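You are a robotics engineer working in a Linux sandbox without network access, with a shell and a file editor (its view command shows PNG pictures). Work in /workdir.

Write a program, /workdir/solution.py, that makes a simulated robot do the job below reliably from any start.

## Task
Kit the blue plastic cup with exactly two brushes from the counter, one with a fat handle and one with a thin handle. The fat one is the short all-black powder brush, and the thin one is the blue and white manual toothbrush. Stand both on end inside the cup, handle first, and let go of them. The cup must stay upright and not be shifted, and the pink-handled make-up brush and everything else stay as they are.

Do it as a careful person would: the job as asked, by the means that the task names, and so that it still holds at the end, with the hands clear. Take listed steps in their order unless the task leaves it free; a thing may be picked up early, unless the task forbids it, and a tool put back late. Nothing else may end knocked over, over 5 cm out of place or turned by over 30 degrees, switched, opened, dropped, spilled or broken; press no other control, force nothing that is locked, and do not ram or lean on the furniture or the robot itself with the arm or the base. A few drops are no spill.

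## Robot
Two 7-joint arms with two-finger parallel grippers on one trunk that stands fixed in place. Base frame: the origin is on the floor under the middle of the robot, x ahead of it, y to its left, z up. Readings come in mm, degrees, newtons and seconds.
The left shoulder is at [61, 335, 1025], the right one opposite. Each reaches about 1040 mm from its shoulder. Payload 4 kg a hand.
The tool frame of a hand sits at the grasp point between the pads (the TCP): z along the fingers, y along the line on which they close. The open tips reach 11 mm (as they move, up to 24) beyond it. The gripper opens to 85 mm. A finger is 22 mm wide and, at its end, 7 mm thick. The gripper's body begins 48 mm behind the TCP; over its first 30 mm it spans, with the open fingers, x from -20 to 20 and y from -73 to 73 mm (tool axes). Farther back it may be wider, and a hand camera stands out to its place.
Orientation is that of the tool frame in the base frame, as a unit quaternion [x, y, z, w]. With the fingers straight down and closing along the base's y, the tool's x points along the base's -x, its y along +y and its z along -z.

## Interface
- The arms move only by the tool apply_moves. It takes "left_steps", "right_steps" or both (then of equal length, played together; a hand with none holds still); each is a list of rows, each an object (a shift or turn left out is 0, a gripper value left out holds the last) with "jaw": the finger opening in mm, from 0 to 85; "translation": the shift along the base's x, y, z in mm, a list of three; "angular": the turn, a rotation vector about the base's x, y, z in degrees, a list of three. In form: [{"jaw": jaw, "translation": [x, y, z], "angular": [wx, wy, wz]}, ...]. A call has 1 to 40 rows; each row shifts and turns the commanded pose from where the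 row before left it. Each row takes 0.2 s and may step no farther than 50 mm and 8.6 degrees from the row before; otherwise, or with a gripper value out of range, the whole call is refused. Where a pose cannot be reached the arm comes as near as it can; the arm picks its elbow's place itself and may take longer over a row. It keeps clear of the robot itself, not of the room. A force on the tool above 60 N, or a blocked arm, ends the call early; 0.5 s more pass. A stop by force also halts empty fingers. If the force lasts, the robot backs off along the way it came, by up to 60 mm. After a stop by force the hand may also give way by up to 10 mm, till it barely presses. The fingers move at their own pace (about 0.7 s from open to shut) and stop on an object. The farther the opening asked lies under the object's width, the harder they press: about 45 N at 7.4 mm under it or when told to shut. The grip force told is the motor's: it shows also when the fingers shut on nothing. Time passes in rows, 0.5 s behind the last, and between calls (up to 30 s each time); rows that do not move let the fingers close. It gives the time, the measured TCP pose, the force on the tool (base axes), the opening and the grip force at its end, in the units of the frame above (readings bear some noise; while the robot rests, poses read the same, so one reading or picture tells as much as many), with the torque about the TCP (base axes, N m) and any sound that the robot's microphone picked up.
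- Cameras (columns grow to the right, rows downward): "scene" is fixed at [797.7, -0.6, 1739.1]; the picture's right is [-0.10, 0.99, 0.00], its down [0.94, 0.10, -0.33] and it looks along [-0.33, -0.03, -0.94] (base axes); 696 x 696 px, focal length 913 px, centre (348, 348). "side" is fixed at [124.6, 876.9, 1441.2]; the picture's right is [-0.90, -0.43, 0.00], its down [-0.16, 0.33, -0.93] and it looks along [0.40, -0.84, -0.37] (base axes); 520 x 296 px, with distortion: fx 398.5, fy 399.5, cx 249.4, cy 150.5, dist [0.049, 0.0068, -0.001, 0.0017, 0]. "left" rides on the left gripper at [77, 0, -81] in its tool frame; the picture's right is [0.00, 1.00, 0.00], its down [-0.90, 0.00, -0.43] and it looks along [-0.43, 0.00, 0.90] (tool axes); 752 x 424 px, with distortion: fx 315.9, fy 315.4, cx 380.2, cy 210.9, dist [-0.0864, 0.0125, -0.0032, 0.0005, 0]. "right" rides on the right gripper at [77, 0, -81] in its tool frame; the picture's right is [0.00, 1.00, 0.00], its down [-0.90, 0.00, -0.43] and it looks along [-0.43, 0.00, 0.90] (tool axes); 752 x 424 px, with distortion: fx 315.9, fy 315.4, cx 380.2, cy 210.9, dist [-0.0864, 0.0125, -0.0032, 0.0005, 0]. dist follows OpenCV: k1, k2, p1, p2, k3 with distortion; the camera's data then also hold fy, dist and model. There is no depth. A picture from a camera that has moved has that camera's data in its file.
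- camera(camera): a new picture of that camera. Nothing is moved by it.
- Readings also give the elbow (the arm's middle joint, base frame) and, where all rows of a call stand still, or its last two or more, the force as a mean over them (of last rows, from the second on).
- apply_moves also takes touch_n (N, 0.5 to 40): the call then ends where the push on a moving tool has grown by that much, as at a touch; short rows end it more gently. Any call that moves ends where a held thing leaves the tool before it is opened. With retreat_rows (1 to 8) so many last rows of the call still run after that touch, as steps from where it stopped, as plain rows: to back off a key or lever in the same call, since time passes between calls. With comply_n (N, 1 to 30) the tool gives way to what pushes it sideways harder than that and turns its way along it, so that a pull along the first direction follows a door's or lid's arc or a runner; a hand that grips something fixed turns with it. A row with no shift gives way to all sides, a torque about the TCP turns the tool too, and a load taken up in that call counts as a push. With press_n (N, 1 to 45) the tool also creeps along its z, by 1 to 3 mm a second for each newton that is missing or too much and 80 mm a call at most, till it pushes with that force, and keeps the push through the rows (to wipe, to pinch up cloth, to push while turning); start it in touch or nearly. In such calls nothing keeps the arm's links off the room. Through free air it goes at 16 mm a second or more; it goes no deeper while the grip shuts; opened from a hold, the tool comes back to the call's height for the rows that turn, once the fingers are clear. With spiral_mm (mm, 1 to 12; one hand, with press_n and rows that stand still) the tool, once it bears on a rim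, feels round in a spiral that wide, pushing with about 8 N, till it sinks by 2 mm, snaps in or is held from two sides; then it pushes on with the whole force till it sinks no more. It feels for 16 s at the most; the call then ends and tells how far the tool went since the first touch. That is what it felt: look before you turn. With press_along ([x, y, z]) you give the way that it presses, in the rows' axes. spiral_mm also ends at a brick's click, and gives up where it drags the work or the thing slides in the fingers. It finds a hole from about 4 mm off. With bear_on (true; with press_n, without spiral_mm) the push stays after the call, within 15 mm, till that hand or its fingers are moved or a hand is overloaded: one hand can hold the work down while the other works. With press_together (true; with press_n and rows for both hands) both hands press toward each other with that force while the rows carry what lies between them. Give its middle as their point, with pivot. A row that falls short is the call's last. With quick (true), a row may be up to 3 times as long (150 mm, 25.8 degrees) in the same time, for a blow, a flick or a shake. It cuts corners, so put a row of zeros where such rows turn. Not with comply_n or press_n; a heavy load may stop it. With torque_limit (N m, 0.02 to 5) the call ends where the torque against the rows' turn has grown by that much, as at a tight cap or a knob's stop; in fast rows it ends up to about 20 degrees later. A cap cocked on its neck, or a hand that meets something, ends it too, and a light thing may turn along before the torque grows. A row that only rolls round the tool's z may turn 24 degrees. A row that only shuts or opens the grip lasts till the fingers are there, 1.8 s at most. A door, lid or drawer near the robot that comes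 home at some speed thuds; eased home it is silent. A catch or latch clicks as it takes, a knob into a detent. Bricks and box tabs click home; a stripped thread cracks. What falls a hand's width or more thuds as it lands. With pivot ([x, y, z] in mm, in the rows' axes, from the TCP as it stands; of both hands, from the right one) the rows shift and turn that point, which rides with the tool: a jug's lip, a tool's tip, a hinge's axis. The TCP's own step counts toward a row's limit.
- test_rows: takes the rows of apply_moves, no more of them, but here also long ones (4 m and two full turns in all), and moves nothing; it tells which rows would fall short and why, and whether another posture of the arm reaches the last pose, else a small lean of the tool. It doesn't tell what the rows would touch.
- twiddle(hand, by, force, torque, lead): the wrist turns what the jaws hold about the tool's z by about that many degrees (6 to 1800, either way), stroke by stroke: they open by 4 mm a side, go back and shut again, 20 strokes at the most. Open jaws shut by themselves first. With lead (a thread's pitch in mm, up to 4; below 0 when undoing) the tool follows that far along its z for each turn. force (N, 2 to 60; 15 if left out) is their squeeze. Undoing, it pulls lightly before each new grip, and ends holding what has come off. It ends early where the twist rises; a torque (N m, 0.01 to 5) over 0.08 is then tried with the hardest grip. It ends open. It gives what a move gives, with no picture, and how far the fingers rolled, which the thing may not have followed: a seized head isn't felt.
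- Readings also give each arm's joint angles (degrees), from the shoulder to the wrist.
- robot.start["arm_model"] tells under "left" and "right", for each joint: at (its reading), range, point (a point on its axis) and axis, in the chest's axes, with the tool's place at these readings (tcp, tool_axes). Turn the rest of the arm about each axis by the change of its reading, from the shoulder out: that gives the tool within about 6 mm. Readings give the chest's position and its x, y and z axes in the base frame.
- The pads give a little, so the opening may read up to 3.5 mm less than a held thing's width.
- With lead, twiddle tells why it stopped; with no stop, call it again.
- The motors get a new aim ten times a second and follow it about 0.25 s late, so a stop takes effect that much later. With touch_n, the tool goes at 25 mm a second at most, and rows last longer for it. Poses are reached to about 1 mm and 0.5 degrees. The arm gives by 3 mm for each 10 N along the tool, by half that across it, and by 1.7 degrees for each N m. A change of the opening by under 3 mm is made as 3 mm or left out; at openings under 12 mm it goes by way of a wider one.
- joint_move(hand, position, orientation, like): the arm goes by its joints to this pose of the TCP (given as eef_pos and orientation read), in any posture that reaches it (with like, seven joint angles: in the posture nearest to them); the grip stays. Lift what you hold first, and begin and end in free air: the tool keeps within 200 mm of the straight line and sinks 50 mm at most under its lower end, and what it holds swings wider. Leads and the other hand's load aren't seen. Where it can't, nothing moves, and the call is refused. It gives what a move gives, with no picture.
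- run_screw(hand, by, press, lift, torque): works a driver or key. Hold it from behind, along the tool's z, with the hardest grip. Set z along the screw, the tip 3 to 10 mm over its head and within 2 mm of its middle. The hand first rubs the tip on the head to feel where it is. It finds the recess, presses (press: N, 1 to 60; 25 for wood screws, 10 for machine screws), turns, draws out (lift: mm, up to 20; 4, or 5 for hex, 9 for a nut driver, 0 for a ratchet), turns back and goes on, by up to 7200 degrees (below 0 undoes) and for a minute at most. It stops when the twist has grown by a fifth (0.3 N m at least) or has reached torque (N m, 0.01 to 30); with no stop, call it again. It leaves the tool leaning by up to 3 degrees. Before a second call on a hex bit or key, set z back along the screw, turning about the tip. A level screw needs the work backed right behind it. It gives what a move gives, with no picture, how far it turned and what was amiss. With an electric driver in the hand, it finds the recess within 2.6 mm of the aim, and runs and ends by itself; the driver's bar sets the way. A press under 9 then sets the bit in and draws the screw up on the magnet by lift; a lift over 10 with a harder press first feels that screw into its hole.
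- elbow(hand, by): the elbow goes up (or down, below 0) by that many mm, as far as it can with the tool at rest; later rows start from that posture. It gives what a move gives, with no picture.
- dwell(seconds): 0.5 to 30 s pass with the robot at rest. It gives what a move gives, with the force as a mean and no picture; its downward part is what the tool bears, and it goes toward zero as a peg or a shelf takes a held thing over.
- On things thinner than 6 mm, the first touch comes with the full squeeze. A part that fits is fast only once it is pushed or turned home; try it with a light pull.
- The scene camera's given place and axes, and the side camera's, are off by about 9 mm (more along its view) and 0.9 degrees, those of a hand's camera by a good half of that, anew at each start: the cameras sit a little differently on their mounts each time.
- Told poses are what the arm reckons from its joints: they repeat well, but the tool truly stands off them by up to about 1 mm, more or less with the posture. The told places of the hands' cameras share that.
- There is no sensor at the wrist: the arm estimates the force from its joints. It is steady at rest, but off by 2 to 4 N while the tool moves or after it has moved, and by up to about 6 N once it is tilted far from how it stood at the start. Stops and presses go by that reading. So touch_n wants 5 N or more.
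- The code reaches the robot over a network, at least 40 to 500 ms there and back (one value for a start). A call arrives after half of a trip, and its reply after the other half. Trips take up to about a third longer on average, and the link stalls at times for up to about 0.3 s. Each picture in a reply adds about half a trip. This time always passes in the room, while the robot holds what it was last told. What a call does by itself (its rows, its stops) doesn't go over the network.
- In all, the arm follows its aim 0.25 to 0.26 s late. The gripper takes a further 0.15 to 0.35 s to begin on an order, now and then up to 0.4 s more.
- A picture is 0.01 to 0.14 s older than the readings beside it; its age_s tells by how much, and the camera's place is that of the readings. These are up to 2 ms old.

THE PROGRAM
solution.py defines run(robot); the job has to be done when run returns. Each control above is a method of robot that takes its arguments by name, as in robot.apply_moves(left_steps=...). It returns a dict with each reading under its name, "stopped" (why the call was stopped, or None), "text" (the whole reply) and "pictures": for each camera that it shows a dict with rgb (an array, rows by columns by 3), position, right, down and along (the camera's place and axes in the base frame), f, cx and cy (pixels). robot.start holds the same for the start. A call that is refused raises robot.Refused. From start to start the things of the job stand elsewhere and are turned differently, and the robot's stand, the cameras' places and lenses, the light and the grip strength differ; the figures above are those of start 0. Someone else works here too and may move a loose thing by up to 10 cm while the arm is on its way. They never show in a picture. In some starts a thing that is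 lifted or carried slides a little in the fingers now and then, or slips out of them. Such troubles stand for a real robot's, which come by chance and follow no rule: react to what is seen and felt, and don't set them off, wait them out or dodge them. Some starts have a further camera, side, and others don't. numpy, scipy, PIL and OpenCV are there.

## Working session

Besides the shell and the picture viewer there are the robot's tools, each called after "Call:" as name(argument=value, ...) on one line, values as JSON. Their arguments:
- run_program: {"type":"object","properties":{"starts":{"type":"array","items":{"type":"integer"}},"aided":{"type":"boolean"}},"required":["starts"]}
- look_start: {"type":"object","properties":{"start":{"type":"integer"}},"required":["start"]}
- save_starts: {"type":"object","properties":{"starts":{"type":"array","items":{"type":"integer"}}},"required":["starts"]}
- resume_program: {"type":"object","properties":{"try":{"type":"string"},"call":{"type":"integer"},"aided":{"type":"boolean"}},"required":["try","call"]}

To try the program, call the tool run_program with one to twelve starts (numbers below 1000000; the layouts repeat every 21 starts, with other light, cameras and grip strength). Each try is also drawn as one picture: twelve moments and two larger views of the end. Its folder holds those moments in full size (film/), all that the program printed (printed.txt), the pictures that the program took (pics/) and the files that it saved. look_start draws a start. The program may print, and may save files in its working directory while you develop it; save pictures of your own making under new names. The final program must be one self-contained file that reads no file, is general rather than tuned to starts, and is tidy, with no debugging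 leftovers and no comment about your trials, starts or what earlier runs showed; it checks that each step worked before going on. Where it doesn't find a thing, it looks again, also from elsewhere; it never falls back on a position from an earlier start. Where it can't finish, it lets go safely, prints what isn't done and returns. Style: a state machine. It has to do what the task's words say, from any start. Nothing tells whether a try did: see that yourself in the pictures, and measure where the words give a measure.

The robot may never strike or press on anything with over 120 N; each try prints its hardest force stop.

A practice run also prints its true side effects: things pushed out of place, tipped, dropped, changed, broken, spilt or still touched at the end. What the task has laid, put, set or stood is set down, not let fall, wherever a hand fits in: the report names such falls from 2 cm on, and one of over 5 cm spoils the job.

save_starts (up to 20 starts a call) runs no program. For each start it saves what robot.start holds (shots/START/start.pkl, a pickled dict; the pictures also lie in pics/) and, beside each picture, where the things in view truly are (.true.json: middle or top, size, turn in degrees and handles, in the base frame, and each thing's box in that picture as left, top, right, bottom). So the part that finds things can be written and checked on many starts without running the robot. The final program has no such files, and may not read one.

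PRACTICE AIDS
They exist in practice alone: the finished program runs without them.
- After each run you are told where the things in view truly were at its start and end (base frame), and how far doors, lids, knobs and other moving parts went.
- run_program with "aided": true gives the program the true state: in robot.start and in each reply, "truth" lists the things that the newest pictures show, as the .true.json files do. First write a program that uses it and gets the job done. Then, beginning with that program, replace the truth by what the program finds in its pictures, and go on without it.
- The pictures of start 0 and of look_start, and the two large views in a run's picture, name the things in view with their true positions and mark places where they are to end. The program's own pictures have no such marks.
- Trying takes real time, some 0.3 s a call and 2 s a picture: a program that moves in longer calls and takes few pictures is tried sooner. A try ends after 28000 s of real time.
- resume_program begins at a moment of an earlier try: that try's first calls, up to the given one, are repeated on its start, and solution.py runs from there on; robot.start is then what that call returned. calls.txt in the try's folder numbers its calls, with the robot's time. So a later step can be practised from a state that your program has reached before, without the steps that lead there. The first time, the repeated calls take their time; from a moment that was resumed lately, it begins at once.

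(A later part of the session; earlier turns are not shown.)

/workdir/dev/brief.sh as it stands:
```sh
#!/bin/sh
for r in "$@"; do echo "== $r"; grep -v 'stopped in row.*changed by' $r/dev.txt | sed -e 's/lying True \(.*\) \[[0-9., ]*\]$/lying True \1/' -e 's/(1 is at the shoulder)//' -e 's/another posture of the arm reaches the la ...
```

Call:
run_program(starts=[212,233,254,220,221,222,223,224], aided=true)

```text
start 212: the program ran to its end; ended at 442 s after 220 calls; force stops 0; side effects: none; picture: runs/022_start212/film.png
truly, at the start (base frame, mm): toothbrush middle [747.0, 93.0, 866.0], turned -11.0 degrees; beaker top [758.0, 250.0, 864.0], turned 151.0 degrees; powder brush middle [714.0, -120.0, 872.0], turned -91.0 degrees; makeup brush middle [725.0, -28.0, 876.0], turned 0.0 degrees; plastic cup middle [758.0, 250.0, 910.0], turned 151.0 degrees
truly, at the end (base frame, mm): toothbrush middle [768.0, 233.0, 943.0], turned 67.0 degrees; beaker top [758.0, 250.0, 864.0], turned 151.0 degrees; powder brush middle [763.0, 252.0, 925.0], turned 52.0 degrees; yellow sponge middle [950.0, -480.0, 873.0]; plastic cup middle [758.0, 250.0, 910.0], turned 151.0 degrees; rinsing jug middle [1047.0, -629.0, 925.0], turned -145.0 degrees; lid middle [1050.0, -470.0, 908.0], turned -90.0 degrees; clay mask jar middle [1050.0, -470.0, 885.0], turned -90.0 degrees
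truly, parts that move: top vanity drawer slides from 0 (shut) to 575 (open) mm: 0 at the start, 0 to 0 on the way, 0 at the end; second vanity drawer slides from 0 (shut) to 575 (open) mm: 0 at the start, 0 to 0 on the way, 0 at the end; dryer switch slides from 0 (shut) to 16 (open) mm: -0 at the start, -0 to -0 on the way, -0 at the end; third vanity drawer slides from 0 (shut) to 575 (open) mm: 0 at the start, 0 to 0 on the way, 0 at the end
Setback in TAKE: stopped in row 6 (left hand): the held thing left the tool; the commanded pose is now the measured one
Setback in CARRY: stopped in row 5 (left hand): the held thing left the tool; the commanded pose is now the measured one
The powder brush stands in the cup.
The toothbrush stands in the cup.

start 233: the program ran to its end; ended at 218 s after 104 calls; force stops 0; side effects: none; picture: runs/022_start233/film.png
truly, at the start (base frame, mm): toothbrush middle [747.0, 93.0, 866.0], turned -11.0 degrees; beaker top [758.0, 250.0, 864.0], turned 151.0 degrees; powder brush middle [714.0, -120.0, 872.0], turned -91.0 degrees
truly, at the end (base frame, mm): toothbrush middle [774.0, 235.0, 940.0], turned -76.0 degrees; beaker top [758.0, 250.0, 864.0], turned 151.0 degrees; powder brush middle [766.0, 253.0, 925.0], turned 53.0 degrees; yellow sponge middle [950.0, -480.0, 873.0]; plastic cup middle [758.0, 250.0, 910.0], turned 151.0 degrees; rinsing jug middle [1047.0, -629.0, 925.0], turned -145.0 degrees; lid middle [1050.0, -470.0, 908.0], turned -90.0 degrees; clay mask jar middle [1050.0, -470.0, 885.0], turned -90.0 degrees
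truly, parts that move: top vanity drawer slides from 0 (shut) to 575 (open) mm: 0 at the start, 0 to 0 on the way, 0 at the end; dryer switch slides from 0 (shut) to 16 (open) mm: -0 at the start, -0 to -0 on the way, -0 at the end
The powder brush stands in the cup.
The toothbrush stands in the cup.

start 254: the program ran to its end; ended at 221 s after 107 calls; force stops 0; side effects: none; picture: runs/022_start254/film.png
truly, at the start (base frame, mm): toothbrush middle [747.0, 93.0, 866.0], turned -11.0 degrees; beaker top [758.0, 250.0, 864.0], turned 151.0 degrees; powder brush middle [714.0, -120.0, 872.0], turned -91.0 degrees; makeup brush middle [725.0, -28.0, 876.0], turned 0.0 degrees; plastic cup middle [758.0, 250.0, 910.0], turned 151.0 degrees
truly, at the end (base frame, mm): toothbrush middle [782.0, 254.0, 941.0], turned -54.0 degrees; beaker top [758.0, 250.0, 864.0], turned 151.0 degrees; powder brush middle [765.0, 243.0, 926.0], turned 60.0 degrees; yellow sponge middle [950.0, -480.0, 873.0]; plastic cup middle [758.0, 250.0, 910.0], turned 151.0 degrees; rinsing jug middle [1047.0, -629.0, 925.0], turned -145.0 degrees; lid middle [1050.0, -470.0, 908.0], turned -90.0 degrees; clay mask jar middle [1050.0, -470.0, 885.0], turned -90.0 degrees
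truly, parts that move: top vanity drawer slides from 0 (shut) to 575 (open) mm: 0 at the start, 0 to 0 on the way, 0 at the end; second vanity drawer slides from 0 (shut) to 575 (open) mm: 0 at the start, 0 to 0 on the way, 0 at the end; dryer switch slides from 0 (shut) to 16 (open) mm: -0 at the start, -0 to -0 on the way, -0 at the end
The powder brush stands in the cup.
The toothbrush stands in the cup.

start 220: the program ran to its end; ended at 269 s after 111 calls; force stops 0; side effects: none; picture: runs/022_start220/film.png
truly, at the start (base frame, mm): toothbrush middle [697.0, 93.0, 866.0], turned -11.0 degrees; beaker top [812.0, -114.0, 864.0], turned -177.0 degrees; powder brush middle [664.0, -120.0, 872.0], turned -91.0 degrees; makeup brush middle [675.0, -28.0, 876.0], turned 0.0 degrees
truly, at the end (base frame, mm): toothbrush middle [794.0, -95.0, 950.0], turned -55.0 degrees; beaker top [812.0, -114.0, 864.0], turned -177.0 degrees; powder brush middle [820.0, -109.0, 926.0], turned 119.0 degrees; yellow sponge middle [900.0, -480.0, 873.0]; rinsing jug middle [997.0, -629.0, 925.0], turned -145.0 degrees; lid middle [1000.0, -470.0, 908.0], turned -90.0 degrees; clay mask jar middle [1000.0, -470.0, 885.0], turned -90.0 degrees; hairbrush middle [916.0, -250.0, 880.0], turned -82.0 degrees
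truly, parts that move: top vanity drawer slides from 0 (shut) to 575 (open) mm: 0 at the start, 0 to 0 on the way, 0 at the end; second vanity drawer slides from 0 (shut) to 575 (open) mm: 0 at the start, 0 to 0 on the way, 0 at the end; dryer switch slides from 0 (shut) to 16 (open) mm: -0 at the start, -0 to -0 on the way, -0 at the end; toothbrush button slides from 0 (shut) to 2 (open) mm: -0 at the start, -0 to -0 on the way, -0 at the end
The powder brush stands in the cup.
The toothbrush stands in the cup.

start 221: the program ran to its end; ended at 221 s after 115 calls; force stops 0; side effects: none; picture: runs/022_start221/film.png
truly, at the start (base frame, mm): toothbrush middle [697.0, 43.0, 866.0], turned -11.0 degrees; beaker top [771.0, 63.0, 864.0], turned 48.0 degrees; powder brush middle [664.0, -170.0, 872.0], turned -91.0 degrees; makeup brush middle [675.0, -78.0, 876.0], turned 0.0 degrees; plastic cup middle [771.0, 63.0, 910.0], turned 48.0 degrees
truly, at the end (base frame, mm): toothbrush middle [789.0, 55.0, 941.0], turned -18.0 degrees; beaker top [771.0, 63.0, 864.0], turned 48.0 degrees; powder brush middle [775.0, 68.0, 925.0], turned 90.0 degrees; yellow sponge middle [900.0, -530.0, 873.0]; lid middle [1000.0, -520.0, 908.0], turned -90.0 degrees; rinsing jug middle [997.0, -679.0, 925.0], turned -145.0 degrees; clay mask jar middle [1000.0, -520.0, 885.0], turned -90.0 degrees; hairbrush middle [916.0, -300.0, 880.0], turned -82.0 degrees
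truly, parts that move: top vanity drawer slides from 0 (shut) to 575 (open) mm: 0 at the start, 0 to 0 on the way, 0 at the end; dryer switch slides from 0 (shut) to 16 (open) mm: -0 at the start, -0 to -0 on the way, -0 at the end
The powder brush stands in the cup.
The toothbrush stands in the cup.

start 222: the program ran to its end; ended at 253 s after 119 calls; force stops 0; side effects: none; picture: runs/022_start222/film.png
truly, at the start (base frame, mm): toothbrush middle [697.0, 43.0, 866.0], turned -11.0 degrees; beaker top [792.0, 80.0, 864.0], turned -48.0 degrees; powder brush middle [664.0, -170.0, 872.0], turned -91.0 degrees; makeup brush middle [675.0, -78.0, 876.0], turned 0.0 degrees; plastic cup middle [792.0, 80.0, 910.0], turned -48.0 degrees
truly, at the end (base frame, mm): toothbrush middle [779.0, 59.0, 950.0], turned -38.0 degrees; beaker top [792.0, 80.0, 864.0], turned -48.0 degrees; powder brush middle [798.0, 90.0, 927.0], turned 129.0 degrees; yellow sponge middle [900.0, -530.0, 873.0]; lid middle [1000.0, -520.0, 908.0], turned -90.0 degrees; rinsing jug middle [997.0, -679.0, 925.0], turned -145.0 degrees; clay mask jar middle [1000.0, -520.0, 885.0], turned -90.0 degrees; hairbrush middle [916.0, -300.0, 880.0], turned -82.0 degrees
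truly, parts that move: top vanity drawer slides from 0 (shut) to 575 (open) mm: 0 at the start, 0 to 0 on the way, 0 at the end; second vanity drawer slides from 0 (shut) to 575 (open) mm: 0 at the start, 0 to 0 on the way, 0 at the end; dryer switch slides from 0 (shut) to 16 (open) mm: -0 at the start, -0 to -0 on the way, -0 at the end
The powder brush stands in the cup.
The toothbrush stands in the cup.

start 223: the program ran to its end; ended at 388 s after 202 calls; force stops 0; side effects: none; picture: runs/022_start223/film.png
truly, at the start (base frame, mm): toothbrush middle [697.0, 93.0, 866.0], turned -11.0 degrees; beaker top [774.0, -205.0, 864.0], turned -81.0 degrees; powder brush middle [664.0, -120.0, 872.0], turned -91.0 degrees
truly, at the end (base frame, mm): toothbrush middle [752.0, -212.0, 941.0], turned 68.0 degrees; beaker top [774.0, -205.0, 864.0], turned -81.0 degrees; powder brush middle [782.0, -205.0, 926.0], turned 113.0 degrees; yellow sponge middle [900.0, -480.0, 873.0]; rinsing jug middle [997.0, -629.0, 925.0], turned -145.0 degrees; lid middle [1000.0, -470.0, 908.0], turned -90.0 degrees; clay mask jar middle [1000.0, -470.0, 885.0], turned -90.0 degrees; plastic cup middle [774.0, -205.0, 910.0], turned -81.0 degrees; hairbrush middle [916.0, -250.0, 880.0], turned -82.0 degrees
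truly, parts that move: top vanity drawer slides from 0 (shut) to 575 (open) mm: 0 at the start, 0 to 0 on the way, 0 at the end; toothbrush button slides from 0 (shut) to 2 (open) mm: -0 at the start, -0 to -0 on the way, -0 at the end; dryer switch slides from 0 (shut) to 16 (open) mm: -0 at the start, -0 to -0 on the way, -0 at the end
Setback in CARRY: stopped in row 4 (left hand): the held thing left the tool; the commanded pose is now the measured one
Setback in CARRY: stopped in row 5 (left hand): the held thing left the tool; the commanded pose is now the measured one
Setback in TAKE: stopped in row 6 (left hand): the held thing left the tool; the commanded pose is now the measured one
The powder brush stands in the cup.
The toothbrush stands in the cup.

start 224: the program ran to its end; ended at 229 s after 109 calls; force stops 0; side effects: none; picture: runs/022_start224/film.png
truly, at the start (base frame, mm): toothbrush middle [697.0, 93.0, 866.0], turned -11.0 degrees; beaker top [768.0, 60.0, 864.0], turned -113.0 degrees; powder brush middle [664.0, -120.0, 872.0], turned -91.0 degrees; makeup brush middle [675.0, -28.0, 876.0], turned 0.0 degrees; plastic cup middle [768.0, 60.0, 910.0], turned -113.0 degrees
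truly, at the end (base frame, mm): toothbrush middle [790.0, 59.0, 940.0], turned -36.0 degrees; beaker top [768.0, 60.0, 864.0], turned -113.0 degrees; powder brush middle [775.0, 67.0, 926.0], turned 87.0 degrees; yellow sponge middle [900.0, -480.0, 873.0]; rinsing jug middle [997.0, -629.0, 925.0], turned -145.0 degrees; lid middle [1000.0, -470.0, 908.0], turned -90.0 degrees; clay mask jar middle [1000.0, -470.0, 885.0], turned -90.0 degrees; hairbrush middle [916.0, -250.0, 880.0], turned -82.0 degrees
truly, parts that move: top vanity drawer slides from 0 (shut) to 575 (open) mm: 0 at the start, 0 to 0 on the way, 0 at the end; second vanity drawer slides from 0 (shut) to 575 (open) mm: 0 at the start, 0 to 0 on the way, 0 at the end; dryer switch slides from 0 (shut) to 16 (open) mm: -0 at the start, -0 to -0 on the way, -0 at the end
The powder brush stands in the cup.
The toothbrush stands in the cup.
```

```bash
cd /workdir && sh dev/brief.sh runs/022_start212 | tail -n +20; sh dev/brief.sh runs/022_start223 | tail -n +18
```

```text
LOWER powder brush t=84.6 pic#11
 held 4.2 [ 0.3 -0.1 -0.3 0. -0.2 -0.1 0.1 0. ] 0.76 n58 s44 / [ 0.2 4.4 -0.3 -1.1 -1.2 -0.1 1.3 0.2] 0.93 n77 s71 err [-0.7 -0.1 1.6] tilt 12.6 true 11
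 gap 17.9 tcp [754. 252.2 958.2] F [-1.6, -1.0, -0.1] off [0.5 0.6 0.5]
RELEASE powder brush t=91.2 pic#13
VERIFY powder brush t=95.9 pic#13
 standing powder brush True [-12.2 7.3 17. -11. 2.2 4.4] 0.65 n77 s50 / [ 0. 1.7 16.8 -10.9 0.2 6.2] 0.73 n83 s61 err [ 0.4 -1. -0.5] tilt 20.2 true 20
SURVEY powder brush t=109.0 pic#16
 lying True [749.9 91.3 865.9] 90.1 err [ 2.9 -1.7 -0.1] tilt 90.0 true 89
PLAN toothbrush t=116.5 pic#18
 ('left', False, 128, 76, 5) room 10.2
APPROACH toothbrush t=130.4 pic#18
 lying True [749.9 90.2 865.9] 90.7 err [ 2.9 -2.8 -0.1] tilt 90.0 true 89
 lying True [750.3 89.9 865.9] 90.3 err [ 3.3 -3.1 -0.1] tilt 90.0 true 89
TAKE toothbrush t=141.2 pic#20
 touch_down 859.5324021454903 [-0.6 0.2 6.4] counter 859.4
 lies_at False [0. 0. 0. 0. 0.] 0.00 n0 s0
 gap 28.9 tcp [749.1 125.6 893.1] F [0.0, -0.4, -0.5] off 
SURVEY toothbrush t=148.1 pic#21
 lying True [810.9 110.6 865.9] 90.5 err [ 2.9 -1.4 -0.1] tilt 90.0 true 89
PLAN toothbrush t=156.7 pic#23
 ('right', True, 118, 35, -15) room 6.5
APPROACH toothbrush t=166.8 pic#23
 lying True [811.2 110.4 865.9] 90.8 err [ 3.2 -1.6 -0.1] tilt 90.0 true 89
PLAN toothbrush t=170.4 pic#24
 ('left', False, 70, 56, 15) room 12.0
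APPROACH toothbrush t=183.7 pic#24
 cup None [758.7 248.4 859.5] share 0.71 n 25 
 lying True [810.6 110.1 865.9] 91.0 err [ 2.6 -1.9 -0.1] tilt 90.0 true 89
 cup None [758.7 248.4 859.5] share 0.00 n 0 
 lying True [811.2 109.7 865.9] 90.5 err [ 3.2 -2.3 -0.1] tilt 90.0 true 89
TAKE toothbrush t=194.8 pic#26
 touch_down 859.52175882917 [-1.1 -0.7 6.1] counter 859.4
 lies_at True [-0. -0.6 0.1 -0.7 18.9] 0.89 n132 s117
 gap 9.9 tcp [803.2 95.3 942.1] F [-0.1, -1.2, -0.6] off 
CARRY toothbrush t=206.3 pic#27
 way 4.4 az -25 [-12.8 0.5 6.5 14.6 -0.3 16.1] q [-0.5, 70.4, -43.9, 20.4, 10.8, 78.3, 62.8]
LAY_DOWN toothbrush t=206.3 pic#27
 touch_down 861.1152255581164 [-0.8 -0.9 8.5] counter 859.5
SURVEY toothbrush t=222.5 pic#27
 lying True [797. 82.6 865.6] 151.8 err [ 2. 1.6 -0.4] tilt 90.0 true 89
PLAN toothbrush t=230.4 pic#29
 ('left', False, 135, 48, 0) room 27.3
APPROACH toothbrush t=250.6 pic#29
 cup None [758. 249.7 859.5] share 0.53 n 16 
 lying True [797.1 82.8 866. ] 152.3 err [2.1 1.8 0. ] tilt 90.0 true 89
 lying True [796.7 83.5 866. ] 152.2 err [ 1.7 2.5 -0. ] tilt 90.0 true 89
TAKE toothbrush t=259.5 pic#31
 touch_down 859.6242943910669 [0.1 0.5 6.5] counter 859.5
 lies_at True [-0.1 0.4 0.5 -0.2 -4.3] 0.71 n165 s117
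 stopped: stopped in row 6 (left hand): the held thing left the tool; the commanded pose is now the measured one t 270.7
 gap 0.0 tcp [751.6 107.3 941.9] F [-1.1, -2.6, -0.3] off 
RECOVER toothbrush t=270.7 pic#32
SURVEY toothbrush t=271.6 pic#32
 lying True [787.7 86.8 865.8] 151.5 err [ 1.7 1.8 -0.2] tilt 90.0 true 89
PLAN toothbrush t=279.2 pic#34
 ('left', False, 135, 48, 0) room 26.7
APPROACH toothbrush t=300.2 pic#34
 cup None [758.1 249.4 859.5] share 0.63 n 22 
 lying True [787.8 86.9 866.1] 151.6 err [1.8 1.9 0.1] tilt 90.0 true 89
 lying True [787.7 88. 866. ] 151.6 err [1.7 3. 0. ] tilt 90.0 true 89
TAKE toothbrush t=308.9 pic#36
 touch_down 859.6830741812195 [-0.1 -0.1 6.6] counter 859.6
 lies_at True [-0.3 -0. 0.5 -0.2 -4.8] 0.70 n163 s114
 gap 6.0 tcp [741.8 111.7 941.8] F [-1.5, -3.5, -0.3] off 
CARRY toothbrush t=320.2 pic#37
 stopped: stopped in row 5 (left hand): the held thing left the tool; the commanded pose is now the measured one t 323.7
 way 4.4 az -25 [-12.8 0.5 6.5 14.6 -0.3 16.1] q [-2.1, 34.2, -26.7, 78.1, 11.6, 29.5, 5.3]
RECOVER toothbrush t=323.7 pic#37
SURVEY toothbrush t=324.6 pic#37
 lying True [787.3 125.1 865.8] 140.3 err [ 3.3 -3.9 -2.2] tilt 90.0 true 88
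PLAN toothbrush t=331.7 pic#39
 ('left', False, 118, 76, 0) room 13.1
APPROACH toothbrush t=345.4 pic#39
 lying True [783.8 128.2 866.1] 140.1 err [-0.2 -0.8 -1.9] tilt 90.0 true 88
 lying True [787.3 126.7 866. ] 140.2 err [ 3.3 -2.3 -2. ] tilt 90.0 true 88
TAKE toothbrush t=354.7 pic#41
 touch_down 859.4723115619408 [-0.6 -0.2 6.3] counter 859.6
 lies_at True [ -1.4 1.8 0.6 1. -21.6] 0.68 n207 s141
 gap 6.0 tcp [768.1 142.8 941.4] F [-0.5, -1.7, -1.5] off 
CARRY toothbrush t=366.6 pic#42
 way 4.4 az -7 [ 5.4 15.3 5. 0.9 3. 0.8] q [23.1, 24.2, 28.9, 111.1, 25.4, -32.9, 146.9]
AIM toothbrush t=379.7 pic#42
 held 1.5 [ 0.1 0. 0.8 0.3 -0.3 -0.7 0.6 -2.8] 0.53 n162 s86 / [ 0.7 0.6 1. -2. -1. -0.7 1.1 -3.6] 0.62 n187 s115 err [ 2.2 -2.5 -5.4] tilt 2.3 true 177
 standing powder brush True [-12.1 7.1 20.2 -5.8 -0.2 -1. ] 0.96 n22 s21 / [-13.6 -0.2 18.4 -7.7 0.1 -2.9] 0.91 n20 s18 err [ 1.9 1. -2.5] tilt 19.9 true 20
 way 3.9 az -7 [ -1.1 -17. 2.1 -2.2 1. 6.3] q [32.9, 27.9, 33.6, 123.0, 7.4, -53.6, 159.0]
AIM toothbrush t=387.9 pic#44
 held 1.5 [ 0.3 0.3 0.1 0.4 -0.2 0.3 -0.1 -2.8] 0.59 n195 s116 / [ 0.9 0.8 0. 1.4 -0.2 0.5 -0.2 176.7] 0.64 n208 s132 err [ 2.9 -1.8 -3.2] tilt 8.0 true 172
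 standing powder brush True [-12.3 6.9 21.1 -4.7 -0.3 -0.2] 0.88 n21 s18 / [-13.8 -0.2 20.2 -6.1 -0. -1.2] 1.00 n21 s21 err [ 2.1 1.6 -2.7] tilt 20.1 true 20
 way 3.5 az -7 [ -5.1 -15.1 6. 5.1 -2.8 0. ] q [36.7, 24.9, 35.2, 108.2, 15.2, -22.8, 155.6]
AIM toothbrush t=396.2 pic#46
 held 0.7 [ 0.3 -0. -0.1 0.1 -0.1 -0.1 0.4 -2.4] 0.68 n228 s156 / [ 0.7 -0.1 -0.1 -0.8 -1. -0.1 0.3 177.4] 0.69 n227 s157 err [ 2.4 -1.6 -4.2] tilt 5.9 true 174
 standing powder brush False [-11.8 6.6 18.9 -7. 0.2 -2.7] 0.86 n18 s15 / [-6.8 6.7 18.4 -7.4 0. -1.8] 0.81 n17 s14 err [ 2.1 1.5 -2.7] tilt 20.1 true 20
 way 3.7 az -7 [ -5.1 -15.1 6. 5.1 -2.8 0. ] q [35.6, 24.8, 34.3, 108.2, 16.4, -23.2, 155.0]
LOWER toothbrush t=403.8 pic#48
 cup 3.5 [754.5 249.4 859.5] share 0.69 n 81 err [-4.5 -0.6 -0.5]
 held 0.5 [-0.1 -0. 0.4 0.3 -0. -0. -0.4 -0.1] 0.69 n153 s105 / [ 0.3 -0.1 0.2 4.5 0.5 0.3 -0.2 178.4] 0.74 n177 s132 err [ 2.4 -1.3 -0.1] tilt 5.5 true 174
 gap 6.0 tcp [737.8 229.2 981.6] F [-2.6, -4.0, -0.3] off [ 0.4 -0.6 -0.5]
RELEASE toothbrush t=415.4 pic#50
VERIFY toothbrush t=420.1 pic#50
 cup 3.2 [757.6 249.3 858.9] share 0.91 n 198 err [-0.4 -0.7 -1.1]
 standing powder brush True [-11. 7.8 18.6 -3.8 0.9 2.1] 0.72 n63 s46 / [-7.1 7.4 18.7 -3.9 0.2 -3.9] 0.75 n62 s46 err [ 2.6 -2.3 -0.5] tilt 18.5 true 21
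 standing toothbrush True [ -5.9 -14.2 19.5 -22.4 0.2 76. ] 0.52 n60 s31 / [-15. -4.2 23.7 -21.9 -0.5 6.5] 0.59 n74 s43 err [ 5.8 -5. 3.5] tilt 15.5 true 153
SURVEY toothbrush t=432.5 pic#53
FINISH toothbrush t=432.5 pic#53
real 615 cpu 152
 way 3.9 az 28 [-11. -0.6 4.4 15.2 0.7 18.6] q [-22.5, 50.5, -68.0, 62.5, 49.2, 56.8, 175.0]
LOWER powder brush t=81.6 pic#11
 held 2.2 [ 0.3 0.1 -0.2 0.5 -0.2 -0.4 -0.2 -0.1] 0.91 n72 s66 / [ 0.4 -1.1 -0.2 3.7 -0.3 -0.4 0.9 -0.2] 0.97 n77 s75 err [0.3 1.8 5. ] tilt 6.6 true 8
 gap 18.1 tcp [ 771.3 -205.3 953.9] F [0.0, 0.2, 1.1] off [0.3 0.3 0.4]
RELEASE powder brush t=88.0 pic#13
VERIFY powder brush t=92.8 pic#13
 standing powder brush True [-3. -5.5 19.6 7.2 1.8 3.9] 0.63 n86 s54 / [ 0.4 -5.3 19.4 7.3 1.7 3.1] 0.62 n84 s52 err [3.1 1.6 1.7] tilt 15.4 true 18
SURVEY powder brush t=105.5 pic#16
 joint_move {'hand': 'right', 'position': [710.0, -540.0, 1135.0], 'like': [0, 20, 0, 90, 0, 30, 0], 'orientation': [0.9120363233440633, -0.09585888029959692, 0.39656467980387017, 0.04168062740416365]}
 lying True [700.2 92.7 866.7] 90.4 err [ 3.2 -0.3 0.7] tilt 90.0 true 89
PLAN toothbrush t=128.2 pic#18
 ('left', False, 128, 48, 0) room 83.7
APPROACH toothbrush t=142.7 pic#18
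 lying True [700.9 92.2 866.7] 90.2 err [ 3.9 -0.8 0.7] tilt 90.0 true 89
 cup None [ 774.1 -205.6 860.1] share 0.00 n 0 
 lying True [700.4 92.2 866.6] 90.1 err [ 3.4 -0.8 0.6] tilt 90.0 true 89
TAKE toothbrush t=153.1 pic#20
 touch_down 859.9345454948809 [ 0.4 -0. 6.6] counter 860.2
 lies_at True [-0.3 -0.2 0.2 -0.1 -3.8] 0.71 n177 s125
 gap 6.1 tcp [700.4 136.9 941.1] F [1.6, 0.0, -0.9] off 
CARRY toothbrush t=164.0 pic#21
 stopped: stopped in row 4 (left hand): the held thing left the tool; the commanded pose is now the measured one t 167.2
 way 3.9 az 28 [-11. -0.6 4.4 15.2 0.7 18.6] q [-5.2, 51.8, -11.7, 43.4, -32.6, 84.7, 90.9]
RECOVER toothbrush t=167.2 pic#21
SURVEY toothbrush t=168.1 pic#21
 lying True [723.8 99. 866.5] 95.2 err [-3.2 -1. 0.5] tilt 90.0 true 89
PLAN toothbrush t=176.5 pic#23
 ('left', False, 128, 48, 0) room 75.4
APPROACH toothbrush t=190.2 pic#23
 lying True [723.7 99. 866.4] 94.8 err [-3.3 -1. 0.4] tilt 90.0 true 89
 cup None [ 773.7 -205.4 859.9] share 0.00 n 0 
 lying True [724.1 98.8 866.5] 95.1 err [-2.9 -1.2 0.5] tilt 90.0 true 89
TAKE toothbrush t=199.7 pic#25
 touch_down 859.9358314461875 [-0.5 -0.3 6.8] counter 859.9
 lies_at True [-0. -0.1 0.3 0.2 4.3] 0.75 n190 s143
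 gap 6.1 tcp [720.5 144. 941.4] F [0.4, 0.2, 0.8] off 
CARRY toothbrush t=211.4 pic#26
 stopped: stopped in row 5 (left hand): the held thing left the tool; the commanded pose is now the measured one t 214.9
 way 3.9 az 28 [-11. -0.6 4.4 15.2 0.7 18.6] q [-5.7, 51.9, -13.1, 38.9, -31.0, 84.9, 84.4]
RECOVER toothbrush t=214.9 pic#26
SURVEY toothbrush t=216.0 pic#26
 lying True [711.9 132.2 866.5] 102.9 err [3.9 0.2 0.5] tilt 90.0 true 89
PLAN toothbrush t=223.8 pic#28
 ('left', False, 128, 48, 0) room 61.3
APPROACH toothbrush t=236.0 pic#28
 lying True [712. 132.1 866.4] 103.0 err [4. 0.1 0.4] tilt 90.0 true 89
 cup None [ 773.7 -205.6 859.9] share 0.00 n 0 
 lying True [712. 132.1 866.4] 103.0 err [4. 0.1 0.4] tilt 90.0 true 89
TAKE toothbrush t=245.5 pic#30
 touch_down 860.0180267335186 [-0. 0.8 6.7] counter 859.9
 lies_at True [-0.1 -0.3 0.2 -0.1 -4.4] 0.71 n178 s127
 stopped: stopped in row 6 (left hand): the held thing left the tool; the commanded pose is now the measured one t 256.8
 gap 0.0 tcp [701.8 175.1 941.4] F [0.6, 1.1, -0.3] off 
RECOVER toothbrush t=256.8 pic#31
SURVEY toothbrush t=257.7 pic#31
 lying True [722.2 147.3 866.5] 101.4 err [-0.8 1.3 -1.5] tilt 90.0 true 88
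PLAN toothbrush t=265.9 pic#33
 ('left', False, 128, 48, 0) room 47.3
APPROACH toothbrush t=277.9 pic#33
 lying True [722.9 147.5 866.4] 101.3 err [-0.1 1.5 -1.6] tilt 90.0 true 88
 cup None [ 774. -205.9 859.9] share 0.10 n 18 
 lying True [722.8 146.5 866.4] 101.6 err [-0.2 0.5 -1.6] tilt 90.0 true 88
TAKE toothbrush t=287.6 pic#35
 touch_down 859.8907145259186 [-0.4 0.2 6.3] counter 859.9
 lies_at True [-0.2 -0.3 -0.5 -0.2 10.2] 0.72 n183 s132
 gap 6.1 tcp [713.5 191. 942. ] F [0.8, 0.4, -0.8] off 
CARRY toothbrush t=299.6 pic#36
 way 2.3 az -55 [-15.6 -2.1 2. 1.1 -3.2 3.3] q [38.7, 48.5, 25.0, 37.0, -45.8, 53.6, -139.5]
AIM toothbrush t=312.7 pic#36
 held 8.7 [ 0.5 -1.7 -0.7 0.1 -0.9 -0.1 0.8 0.5] 0.58 n155 s90 / [ 0.5 -4. -0.9 -0.8 0.2 -0. -0.1 181.1] 0.72 n192 s139 err [ 2.1 -1.8 1.1] tilt 6.6 true 173
 standing powder brush True [-1.9 -4.4 19.9 7.2 1.1 3. ] 0.61 n33 s20 / [21.2 6.3 20.4 8.2 -0.2 0.1] 0.58 n32 s19 err [3.2 1.8 1.2] tilt 14.6 true 18
 way 2.4 az -55 [-16.1 -2.8 2. 2.5 -1.4 8.4] q [37.1, 48.8, 24.3, 35.6, -46.2, 55.9, -139.3]
LOWER toothbrush t=320.4 pic#38
 held 2.7 [-0. 0.8 -0. -0.6 0.4 0.5 0. 0.5] 0.70 n148 s103 / [ -0.1 1.1 0.1 -4.8 -0.2 0.5 -0.4 180.2] 0.81 n159 s128 err [ 1.3 -2.8 -0.7] tilt 1.4 true 178
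 gap 6.1 tcp [ 751.4 -182.5 1000.1] F [0.8, 0.8, 1.9] off [ 0.1 1.3 -0.4]
RELEASE toothbrush t=332.4 pic#40
VERIFY toothbrush t=337.1 pic#40
 standing powder brush True [-1.4 -3.6 18.8 6.4 0.8 -3. ] 0.52 n58 s30 / [ 6.1 -19.4 19.5 4.7 1. -2.1] 0.57 n65 s37 err [3. 3.8 1.1] tilt 13.3 true 19
 standing toothbrush False [ -8.7 20.3 -26.5 -9.9 -2.7 73.8] 0.39 n54 s21 / [ 6.7 -15.1 -23.5 -25.4 1.4 88. ] 0.38 n60 s23 
SURVEY toothbrush t=346.8 pic#43
 joint_move {'hand': 'right', 'position': [710.0, -540.0, 1135.0], 'like': [0, 20, 0, 90, 0, 30, 0], 'orientation': [0.9120363233440633, -0.09585888029959692, 0.39656467980387017, 0.04168062740416365]}
 lying False [0.07, 0.07, 0.13, 0.1]
 standing toothbrush True [-13.4 15.6 -32. -2.6 -0.1 1. ] 0.69 n18 s12 / [ 1.4 -14.3 -23.9 -12.4 0. 9.3] 0.89 n34 s30 err [ 0.4 -4.8 6.7] tilt 14.8 true 152
SURVEY toothbrush t=376.1 pic#45
FINISH toothbrush t=376.1 pic#45
real 504 cpu 107
```

View /workdir/runs/022_start212/film.png

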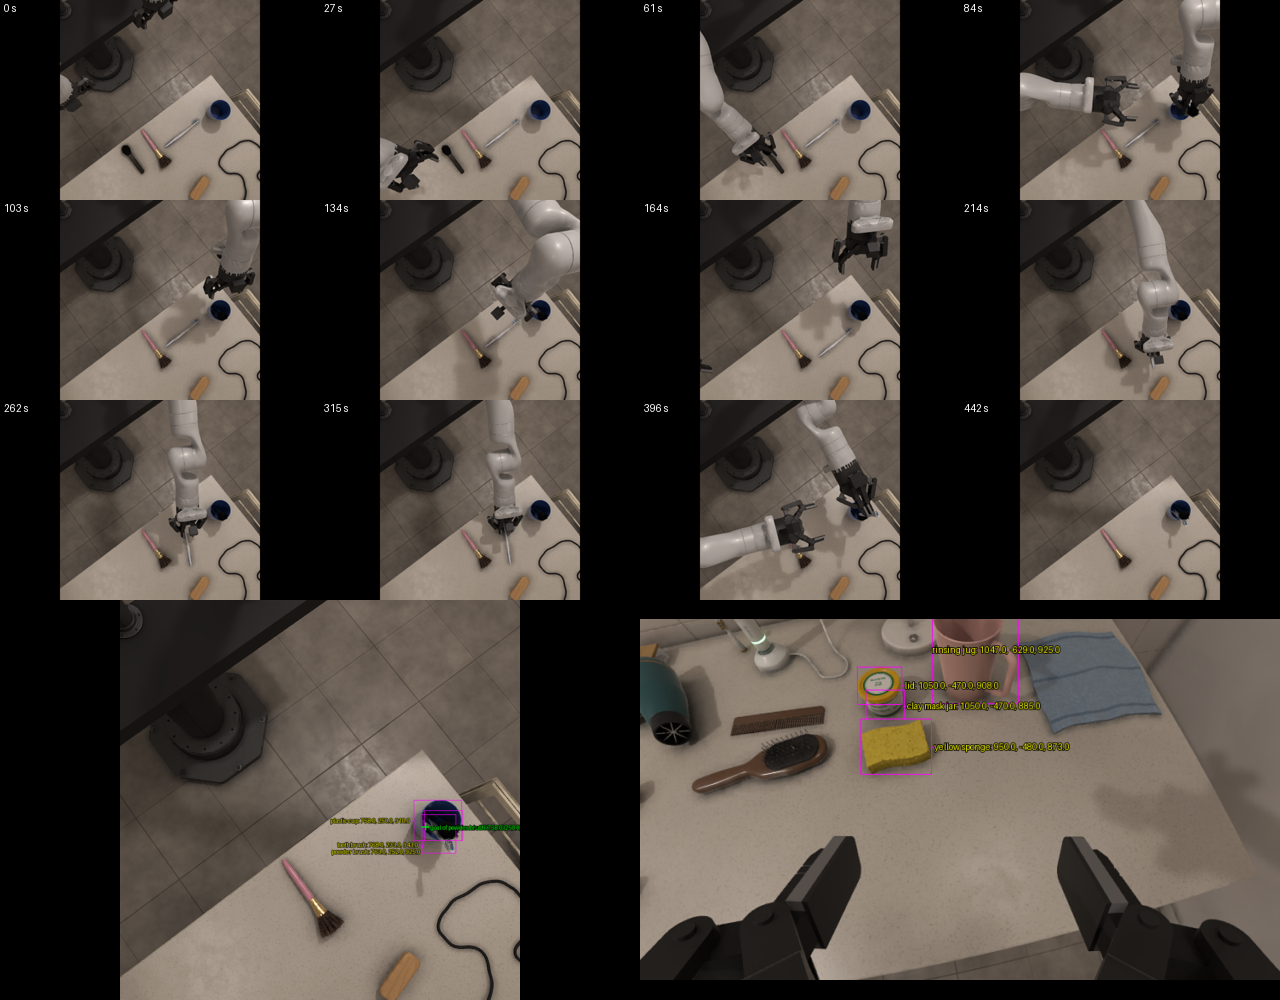

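Call:
run_program(starts=[225,226,227,228,229,230,231,232,234,235,236,237], aided=true)

```text
start 225: the program ran to its end; ended at 208 s after 101 calls; force stops 0; side effects: none; picture: runs/023_start225/film.png
truly, at the start (base frame, mm): toothbrush middle [697.0, 93.0, 866.0], turned -11.0 degrees; beaker top [610.0, 45.0, 864.0], turned 69.0 degrees; powder brush middle [664.0, -120.0, 872.0], turned -91.0 degrees; plastic cup middle [610.0, 45.0, 910.0], turned 69.0 degrees; makeup brush middle [675.0, -28.0, 876.0], turned 0.0 degrees
truly, at the end (base frame, mm): toothbrush middle [584.0, 48.0, 950.0], turned -15.0 degrees; beaker top [610.0, 45.0, 864.0], turned 69.0 degrees; powder brush middle [616.0, 51.0, 926.0], turned 135.0 degrees; yellow sponge middle [900.0, -480.0, 873.0]; rinsing jug middle [997.0, -629.0, 925.0], turned -145.0 degrees; lid middle [1000.0, -470.0, 908.0], turned -90.0 degrees; clay mask jar middle [1000.0, -470.0, 885.0], turned -90.0 degrees; hairbrush middle [916.0, -250.0, 880.0], turned -82.0 degrees
truly, parts that move: top vanity drawer slides from 0 (shut) to 575 (open) mm: 0 at the start, 0 to 0 on the way, 0 at the end; second vanity drawer slides from 0 (shut) to 575 (open) mm: 0 at the start, 0 to 0 on the way, 0 at the end; dryer switch slides from 0 (shut) to 16 (open) mm: -0 at the start, -0 to -0 on the way, -0 at the end
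The powder brush stands in the cup.
The toothbrush stands in the cup.

start 226: the program ran to its end; ended at 297 s after 154 calls; force stops 0; side effects: none; picture: runs/023_start226/film.png
truly, at the start (base frame, mm): toothbrush middle [747.0, 93.0, 866.0], turned -11.0 degrees; beaker top [861.0, -135.0, 864.0], turned -93.0 degrees; powder brush middle [714.0, -120.0, 872.0], turned -91.0 degrees
truly, at the end (base frame, mm): toothbrush middle [843.0, -147.0, 940.0], turned 85.0 degrees; beaker top [861.0, -135.0, 864.0], turned -93.0 degrees; powder brush middle [874.0, -130.0, 927.0], turned 104.0 degrees; yellow sponge middle [950.0, -479.0, 873.0]; rinsing jug middle [1047.0, -629.0, 925.0], turned -145.0 degrees; lid middle [1050.0, -470.0, 908.0], turned -90.0 degrees; clay mask jar middle [1050.0, -470.0, 885.0], turned -90.0 degrees
truly, parts that move: top vanity drawer slides from 0 (shut) to 575 (open) mm: 0 at the start, 0 to 0 on the way, 0 at the end; dryer switch slides from 0 (shut) to 16 (open) mm: -0 at the start, -0 to -0 on the way, -0 at the end; toothbrush button slides from 0 (shut) to 2 (open) mm: -0 at the start, -0 to -0 on the way, -0 at the end
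Setback in CARRY: stopped in row 7 (left hand): the held thing left the tool; the commanded pose is now the measured one
Setback in TAKE: stopped in row 5 (left hand): the held thing left the tool; the commanded pose is now the measured one
The powder brush stands in the cup.
The toothbrush stands in the cup.

start 227: the program ran to its end; ended at 228 s after 101 calls; force stops 0; side effects: none; picture: runs/023_start227/film.png
truly, at the start (base frame, mm): toothbrush middle [697.0, 143.0, 866.0], turned -11.0 degrees; beaker top [808.0, -144.0, 864.0], turned -99.0 degrees; powder brush middle [664.0, -70.0, 872.0], turned -91.0 degrees; makeup brush middle [675.0, 22.0, 876.0], turned 0.0 degrees
truly, at the end (base frame, mm): toothbrush middle [798.0, -159.0, 942.0], turned -61.0 degrees; beaker top [808.0, -144.0, 864.0], turned -99.0 degrees; powder brush middle [818.0, -142.0, 926.0], turned 119.0 degrees; yellow sponge middle [900.0, -429.0, 873.0]; rinsing jug middle [997.0, -579.0, 925.0], turned -145.0 degrees; lid middle [1000.0, -420.0, 908.0], turned -90.0 degrees; clay mask jar middle [1000.0, -420.0, 885.0], turned -90.0 degrees
truly, parts that move: top vanity drawer slides from 0 (shut) to 575 (open) mm: 0 at the start, 0 to 0 on the way, 0 at the end; dryer switch slides from 0 (shut) to 16 (open) mm: -0 at the start, -0 to -0 on the way, -0 at the end; second vanity drawer slides from 0 (shut) to 575 (open) mm: 0 at the start, 0 to 0 on the way, 0 at the end; toothbrush button slides from 0 (shut) to 2 (open) mm: -0 at the start, -0 to -0 on the way, -0 at the end
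The powder brush stands in the cup.
The toothbrush stands in the cup.

start 228: the program ran to its end; ended at 317 s after 139 calls; force stops 0; side effects: none; picture: runs/023_start228/film.png
truly, at the start (base frame, mm): toothbrush middle [747.0, 93.0, 866.0], turned -11.0 degrees; beaker top [808.0, 151.0, 864.0], turned -96.0 degrees; powder brush middle [714.0, -120.0, 872.0], turned -91.0 degrees; makeup brush middle [725.0, -28.0, 876.0], turned 0.0 degrees
truly, at the end (base frame, mm): toothbrush middle [828.0, 161.0, 941.0], turned -16.0 degrees; beaker top [808.0, 151.0, 864.0], turned -96.0 degrees; powder brush middle [812.0, 145.0, 925.0], turned 52.0 degrees; yellow sponge middle [950.0, -480.0, 873.0]; rinsing jug middle [1047.0, -629.0, 925.0], turned -145.0 degrees; lid middle [1050.0, -470.0, 908.0], turned -90.0 degrees; clay mask jar middle [1050.0, -470.0, 885.0], turned -90.0 degrees
truly, parts that move: top vanity drawer slides from 0 (shut) to 575 (open) mm: 0 at the start, 0 to 0 on the way, 0 at the end; dryer switch slides from 0 (shut) to 16 (open) mm: -0 at the start, -0 to -0 on the way, -0 at the end
The powder brush stands in the cup.
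The toothbrush stands in the cup.

start 229: the program ran to its end; ended at 222 s after 108 calls; force stops 0; side effects: none; picture: runs/023_start229/film.png
truly, at the start (base frame, mm): toothbrush middle [747.0, 93.0, 866.0], turned -11.0 degrees; beaker top [852.0, -211.0, 864.0], turned 2.0 degrees; powder brush middle [714.0, -120.0, 872.0], turned -91.0 degrees
truly, at the end (base frame, mm): toothbrush middle [846.0, -228.0, 941.0], turned -76.0 degrees; beaker top [852.0, -211.0, 864.0], turned 2.0 degrees; powder brush middle [864.0, -215.0, 927.0], turned 74.0 degrees; yellow sponge middle [950.0, -479.0, 873.0]; rinsing jug middle [1047.0, -629.0, 925.0], turned -145.0 degrees; lid middle [1050.0, -470.0, 908.0], turned -90.0 degrees; plastic cup middle [852.0, -211.0, 910.0], turned 2.0 degrees; clay mask jar middle [1050.0, -470.0, 885.0], turned -90.0 degrees
truly, parts that move: top vanity drawer slides from 0 (shut) to 575 (open) mm: 0 at the start, 0 to 0 on the way, 0 at the end; toothbrush button slides from 0 (shut) to 2 (open) mm: -0 at the start, -0 to -0 on the way, -0 at the end; dryer switch slides from 0 (shut) to 16 (open) mm: -0 at the start, -0 to -0 on the way, -0 at the end
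The powder brush stands in the cup.
The toothbrush stands in the cup.

start 230: the program ran to its end; ended at 227 s after 101 calls; force stops 0; side effects: none; picture: runs/023_start230/film.png
truly, at the start (base frame, mm): toothbrush middle [747.0, 93.0, 866.0], turned -11.0 degrees; beaker top [852.0, 87.0, 864.0], turned 5.0 degrees; powder brush middle [714.0, -120.0, 872.0], turned -91.0 degrees; makeup brush middle [725.0, -28.0, 876.0], turned 0.0 degrees
truly, at the end (base frame, mm): toothbrush middle [875.0, 93.0, 940.0], turned -57.0 degrees; beaker top [852.0, 87.0, 864.0], turned 5.0 degrees; powder brush middle [860.0, 76.0, 927.0], turned 46.0 degrees; yellow sponge middle [950.0, -480.0, 873.0]; rinsing jug middle [1047.0, -629.0, 925.0], turned -145.0 degrees; lid middle [1050.0, -470.0, 908.0], turned -90.0 degrees; clay mask jar middle [1050.0, -470.0, 885.0], turned -90.0 degrees
truly, parts that move: top vanity drawer slides from 0 (shut) to 575 (open) mm: 0 at the start, 0 to 0 on the way, 0 at the end; dryer switch slides from 0 (shut) to 16 (open) mm: -0 at the start, -0 to -0 on the way, -0 at the end
The powder brush stands in the cup.
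The toothbrush stands in the cup.

start 231: the program ran to its end; ended at 258 s after 121 calls; force stops 0; side effects: none; picture: runs/023_start231/film.png
truly, at the start (base frame, mm): toothbrush middle [697.0, 43.0, 866.0], turned -11.0 degrees; beaker top [762.0, -9.0, 864.0], turned 93.0 degrees; powder brush middle [664.0, -170.0, 872.0], turned -91.0 degrees
truly, at the end (base frame, mm): toothbrush middle [763.0, -28.0, 941.0], turned -80.0 degrees; beaker top [762.0, -9.0, 864.0], turned 93.0 degrees; powder brush middle [772.0, -5.0, 926.0], turned 132.0 degrees; yellow sponge middle [900.0, -530.0, 873.0]; lid middle [1000.0, -520.0, 908.0], turned -90.0 degrees; rinsing jug middle [997.0, -679.0, 925.0], turned -145.0 degrees; clay mask jar middle [1000.0, -520.0, 885.0], turned -90.0 degrees; hairbrush middle [916.0, -300.0, 880.0], turned -82.0 degrees
truly, parts that move: top vanity drawer slides from 0 (shut) to 575 (open) mm: 0 at the start, 0 to 0 on the way, 0 at the end; second vanity drawer slides from 0 (shut) to 575 (open) mm: 0 at the start, 0 to 0 on the way, 0 at the end; dryer switch slides from 0 (shut) to 16 (open) mm: -0 at the start, -0 to -0 on the way, -0 at the end
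The powder brush stands in the cup.
The toothbrush stands in the cup.

start 232: the program ran to its end; ended at 293 s after 120 calls; force stops 0; side effects: none; picture: runs/023_start232/film.png
truly, at the start (base frame, mm): toothbrush middle [697.0, 143.0, 866.0], turned -11.0 degrees; beaker top [790.0, 205.0, 864.0], turned 92.0 degrees; powder brush middle [664.0, -70.0, 872.0], turned -91.0 degrees; makeup brush middle [675.0, 22.0, 876.0], turned 0.0 degrees; plastic cup middle [790.0, 205.0, 910.0], turned 92.0 degrees
truly, at the end (base frame, mm): toothbrush middle [808.0, 220.0, 939.0], turned -59.0 degrees; beaker top [790.0, 205.0, 864.0], turned 92.0 degrees; powder brush middle [800.0, 196.0, 927.0], turned 56.0 degrees; yellow sponge middle [900.0, -430.0, 873.0]; rinsing jug middle [997.0, -579.0, 925.0], turned -145.0 degrees; lid middle [1000.0, -420.0, 908.0], turned -90.0 degrees; clay mask jar middle [1000.0, -420.0, 885.0], turned -90.0 degrees; plastic cup middle [790.0, 205.0, 910.0], turned 92.0 degrees
truly, parts that move: top vanity drawer slides from 0 (shut) to 575 (open) mm: 0 at the start, 0 to 0 on the way, 0 at the end; dryer switch slides from 0 (shut) to 16 (open) mm: -0 at the start, -0 to -0 on the way, -0 at the end
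The powder brush stands in the cup.
The toothbrush stands in the cup.

start 234: the program ran to its end; ended at 217 s after 106 calls; force stops 0; side effects: none; picture: runs/023_start234/film.png
truly, at the start (base frame, mm): toothbrush middle [747.0, 93.0, 866.0], turned -11.0 degrees; beaker top [681.0, 44.0, 864.0], turned -178.0 degrees; powder brush middle [714.0, -120.0, 872.0], turned -91.0 degrees; plastic cup middle [681.0, 44.0, 910.0], turned -178.0 degrees
truly, at the end (base frame, mm): toothbrush middle [666.0, 34.0, 943.0], turned -62.0 degrees; beaker top [681.0, 44.0, 864.0], turned -178.0 degrees; powder brush middle [689.0, 51.0, 926.0], turned 131.0 degrees; yellow sponge middle [950.0, -479.0, 873.0]; rinsing jug middle [1047.0, -629.0, 925.0], turned -145.0 degrees; lid middle [1050.0, -470.0, 908.0], turned -90.0 degrees; clay mask jar middle [1050.0, -470.0, 885.0], turned -90.0 degrees
truly, parts that move: top vanity drawer slides from 0 (shut) to 575 (open) mm: 0 at the start, 0 to 0 on the way, 0 at the end; second vanity drawer slides from 0 (shut) to 575 (open) mm: 0 at the start, 0 to 0 on the way, 0 at the end; dryer switch slides from 0 (shut) to 16 (open) mm: -0 at the start, -0 to -0 on the way, -0 at the end
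The powder brush stands in the cup.
The toothbrush stands in the cup.

start 235: the program ran to its end; ended at 208 s after 100 calls; force stops 0; side effects: none; picture: runs/023_start235/film.png
truly, at the start (base frame, mm): toothbrush middle [747.0, 93.0, 866.0], turned -11.0 degrees; beaker top [661.0, 63.0, 864.0], turned -67.0 degrees; powder brush middle [714.0, -120.0, 872.0], turned -91.0 degrees; plastic cup middle [661.0, 63.0, 910.0], turned -67.0 degrees; makeup brush middle [725.0, -28.0, 876.0], turned 0.0 degrees
truly, at the end (base frame, mm): toothbrush middle [662.0, 43.0, 940.0], turned -94.0 degrees; beaker top [661.0, 63.0, 864.0], turned -67.0 degrees; powder brush middle [668.0, 69.0, 926.0], turned 136.0 degrees; yellow sponge middle [950.0, -480.0, 873.0]; rinsing jug middle [1047.0, -629.0, 925.0], turned -145.0 degrees; lid middle [1050.0, -470.0, 908.0], turned -90.0 degrees; clay mask jar middle [1050.0, -470.0, 885.0], turned -90.0 degrees
truly, parts that move: top vanity drawer slides from 0 (shut) to 575 (open) mm: 0 at the start, 0 to 0 on the way, 0 at the end; second vanity drawer slides from 0 (shut) to 575 (open) mm: 0 at the start, 0 to 0 on the way, 0 at the end; dryer switch slides from 0 (shut) to 16 (open) mm: -0 at the start, -0 to -0 on the way, -0 at the end
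The powder brush stands in the cup.
The toothbrush stands in the cup.

start 236: the program ran to its end; ended at 283 s after 112 calls; force stops 0; side effects: none; picture: runs/023_start236/film.png
truly, at the start (base frame, mm): toothbrush middle [747.0, 93.0, 866.0], turned -11.0 degrees; beaker top [800.0, -208.0, 864.0], turned 23.0 degrees; powder brush middle [714.0, -120.0, 872.0], turned -91.0 degrees; plastic cup middle [800.0, -208.0, 910.0], turned 23.0 degrees
truly, at the end (base frame, mm): toothbrush middle [786.0, -217.0, 942.0], turned -66.0 degrees; beaker top [800.0, -208.0, 864.0], turned 23.0 degrees; powder brush middle [811.0, -207.0, 926.0], turned 113.0 degrees; yellow sponge middle [950.0, -480.0, 873.0]; rinsing jug middle [1047.0, -629.0, 925.0], turned -145.0 degrees; plastic cup middle [800.0, -208.0, 910.0], turned 23.0 degrees; lid middle [1050.0, -470.0, 908.0], turned -90.0 degrees; clay mask jar middle [1050.0, -470.0, 885.0], turned -90.0 degrees
truly, parts that move: top vanity drawer slides from 0 (shut) to 575 (open) mm: 0 at the start, 0 to 0 on the way, 0 at the end; second vanity drawer slides from 0 (shut) to 575 (open) mm: 0 at the start, 0 to 0 on the way, 0 at the end; toothbrush button slides from 0 (shut) to 2 (open) mm: -0 at the start, -0 to -0 on the way, -0 at the end; dryer switch slides from 0 (shut) to 16 (open) mm: -0 at the start, -0 to -0 on the way, -0 at the end
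The powder brush stands in the cup.
The toothbrush stands in the cup.

start 237: the program ran to its end; ended at 213 s after 101 calls; force stops 0; side effects: none; picture: runs/023_start237/film.png
truly, at the start (base frame, mm): toothbrush middle [747.0, 93.0, 866.0], turned -11.0 degrees; beaker top [856.0, -104.0, 864.0], turned 15.0 degrees; powder brush middle [714.0, -120.0, 872.0], turned -91.0 degrees
truly, at the end (base frame, mm): toothbrush middle [866.0, -120.0, 941.0], turned -30.0 degrees; beaker top [856.0, -104.0, 864.0], turned 15.0 degrees; powder brush middle [869.0, -106.0, 927.0], turned 80.0 degrees; yellow sponge middle [950.0, -480.0, 873.0]; rinsing jug middle [1047.0, -629.0, 925.0], turned -145.0 degrees; lid middle [1050.0, -470.0, 908.0], turned -90.0 degrees; clay mask jar middle [1050.0, -470.0, 885.0], turned -90.0 degrees
truly, parts that move: top vanity drawer slides from 0 (shut) to 575 (open) mm: 0 at the start, 0 to 0 on the way, 0 at the end; dryer switch slides from 0 (shut) to 16 (open) mm: -0 at the start, -0 to -0 on the way, -0 at the end; toothbrush button slides from 0 (shut) to 2 (open) mm: -0 at the start, -0 to -0 on the way, -0 at the end
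The powder brush stands in the cup.
The toothbrush stands in the cup.
```

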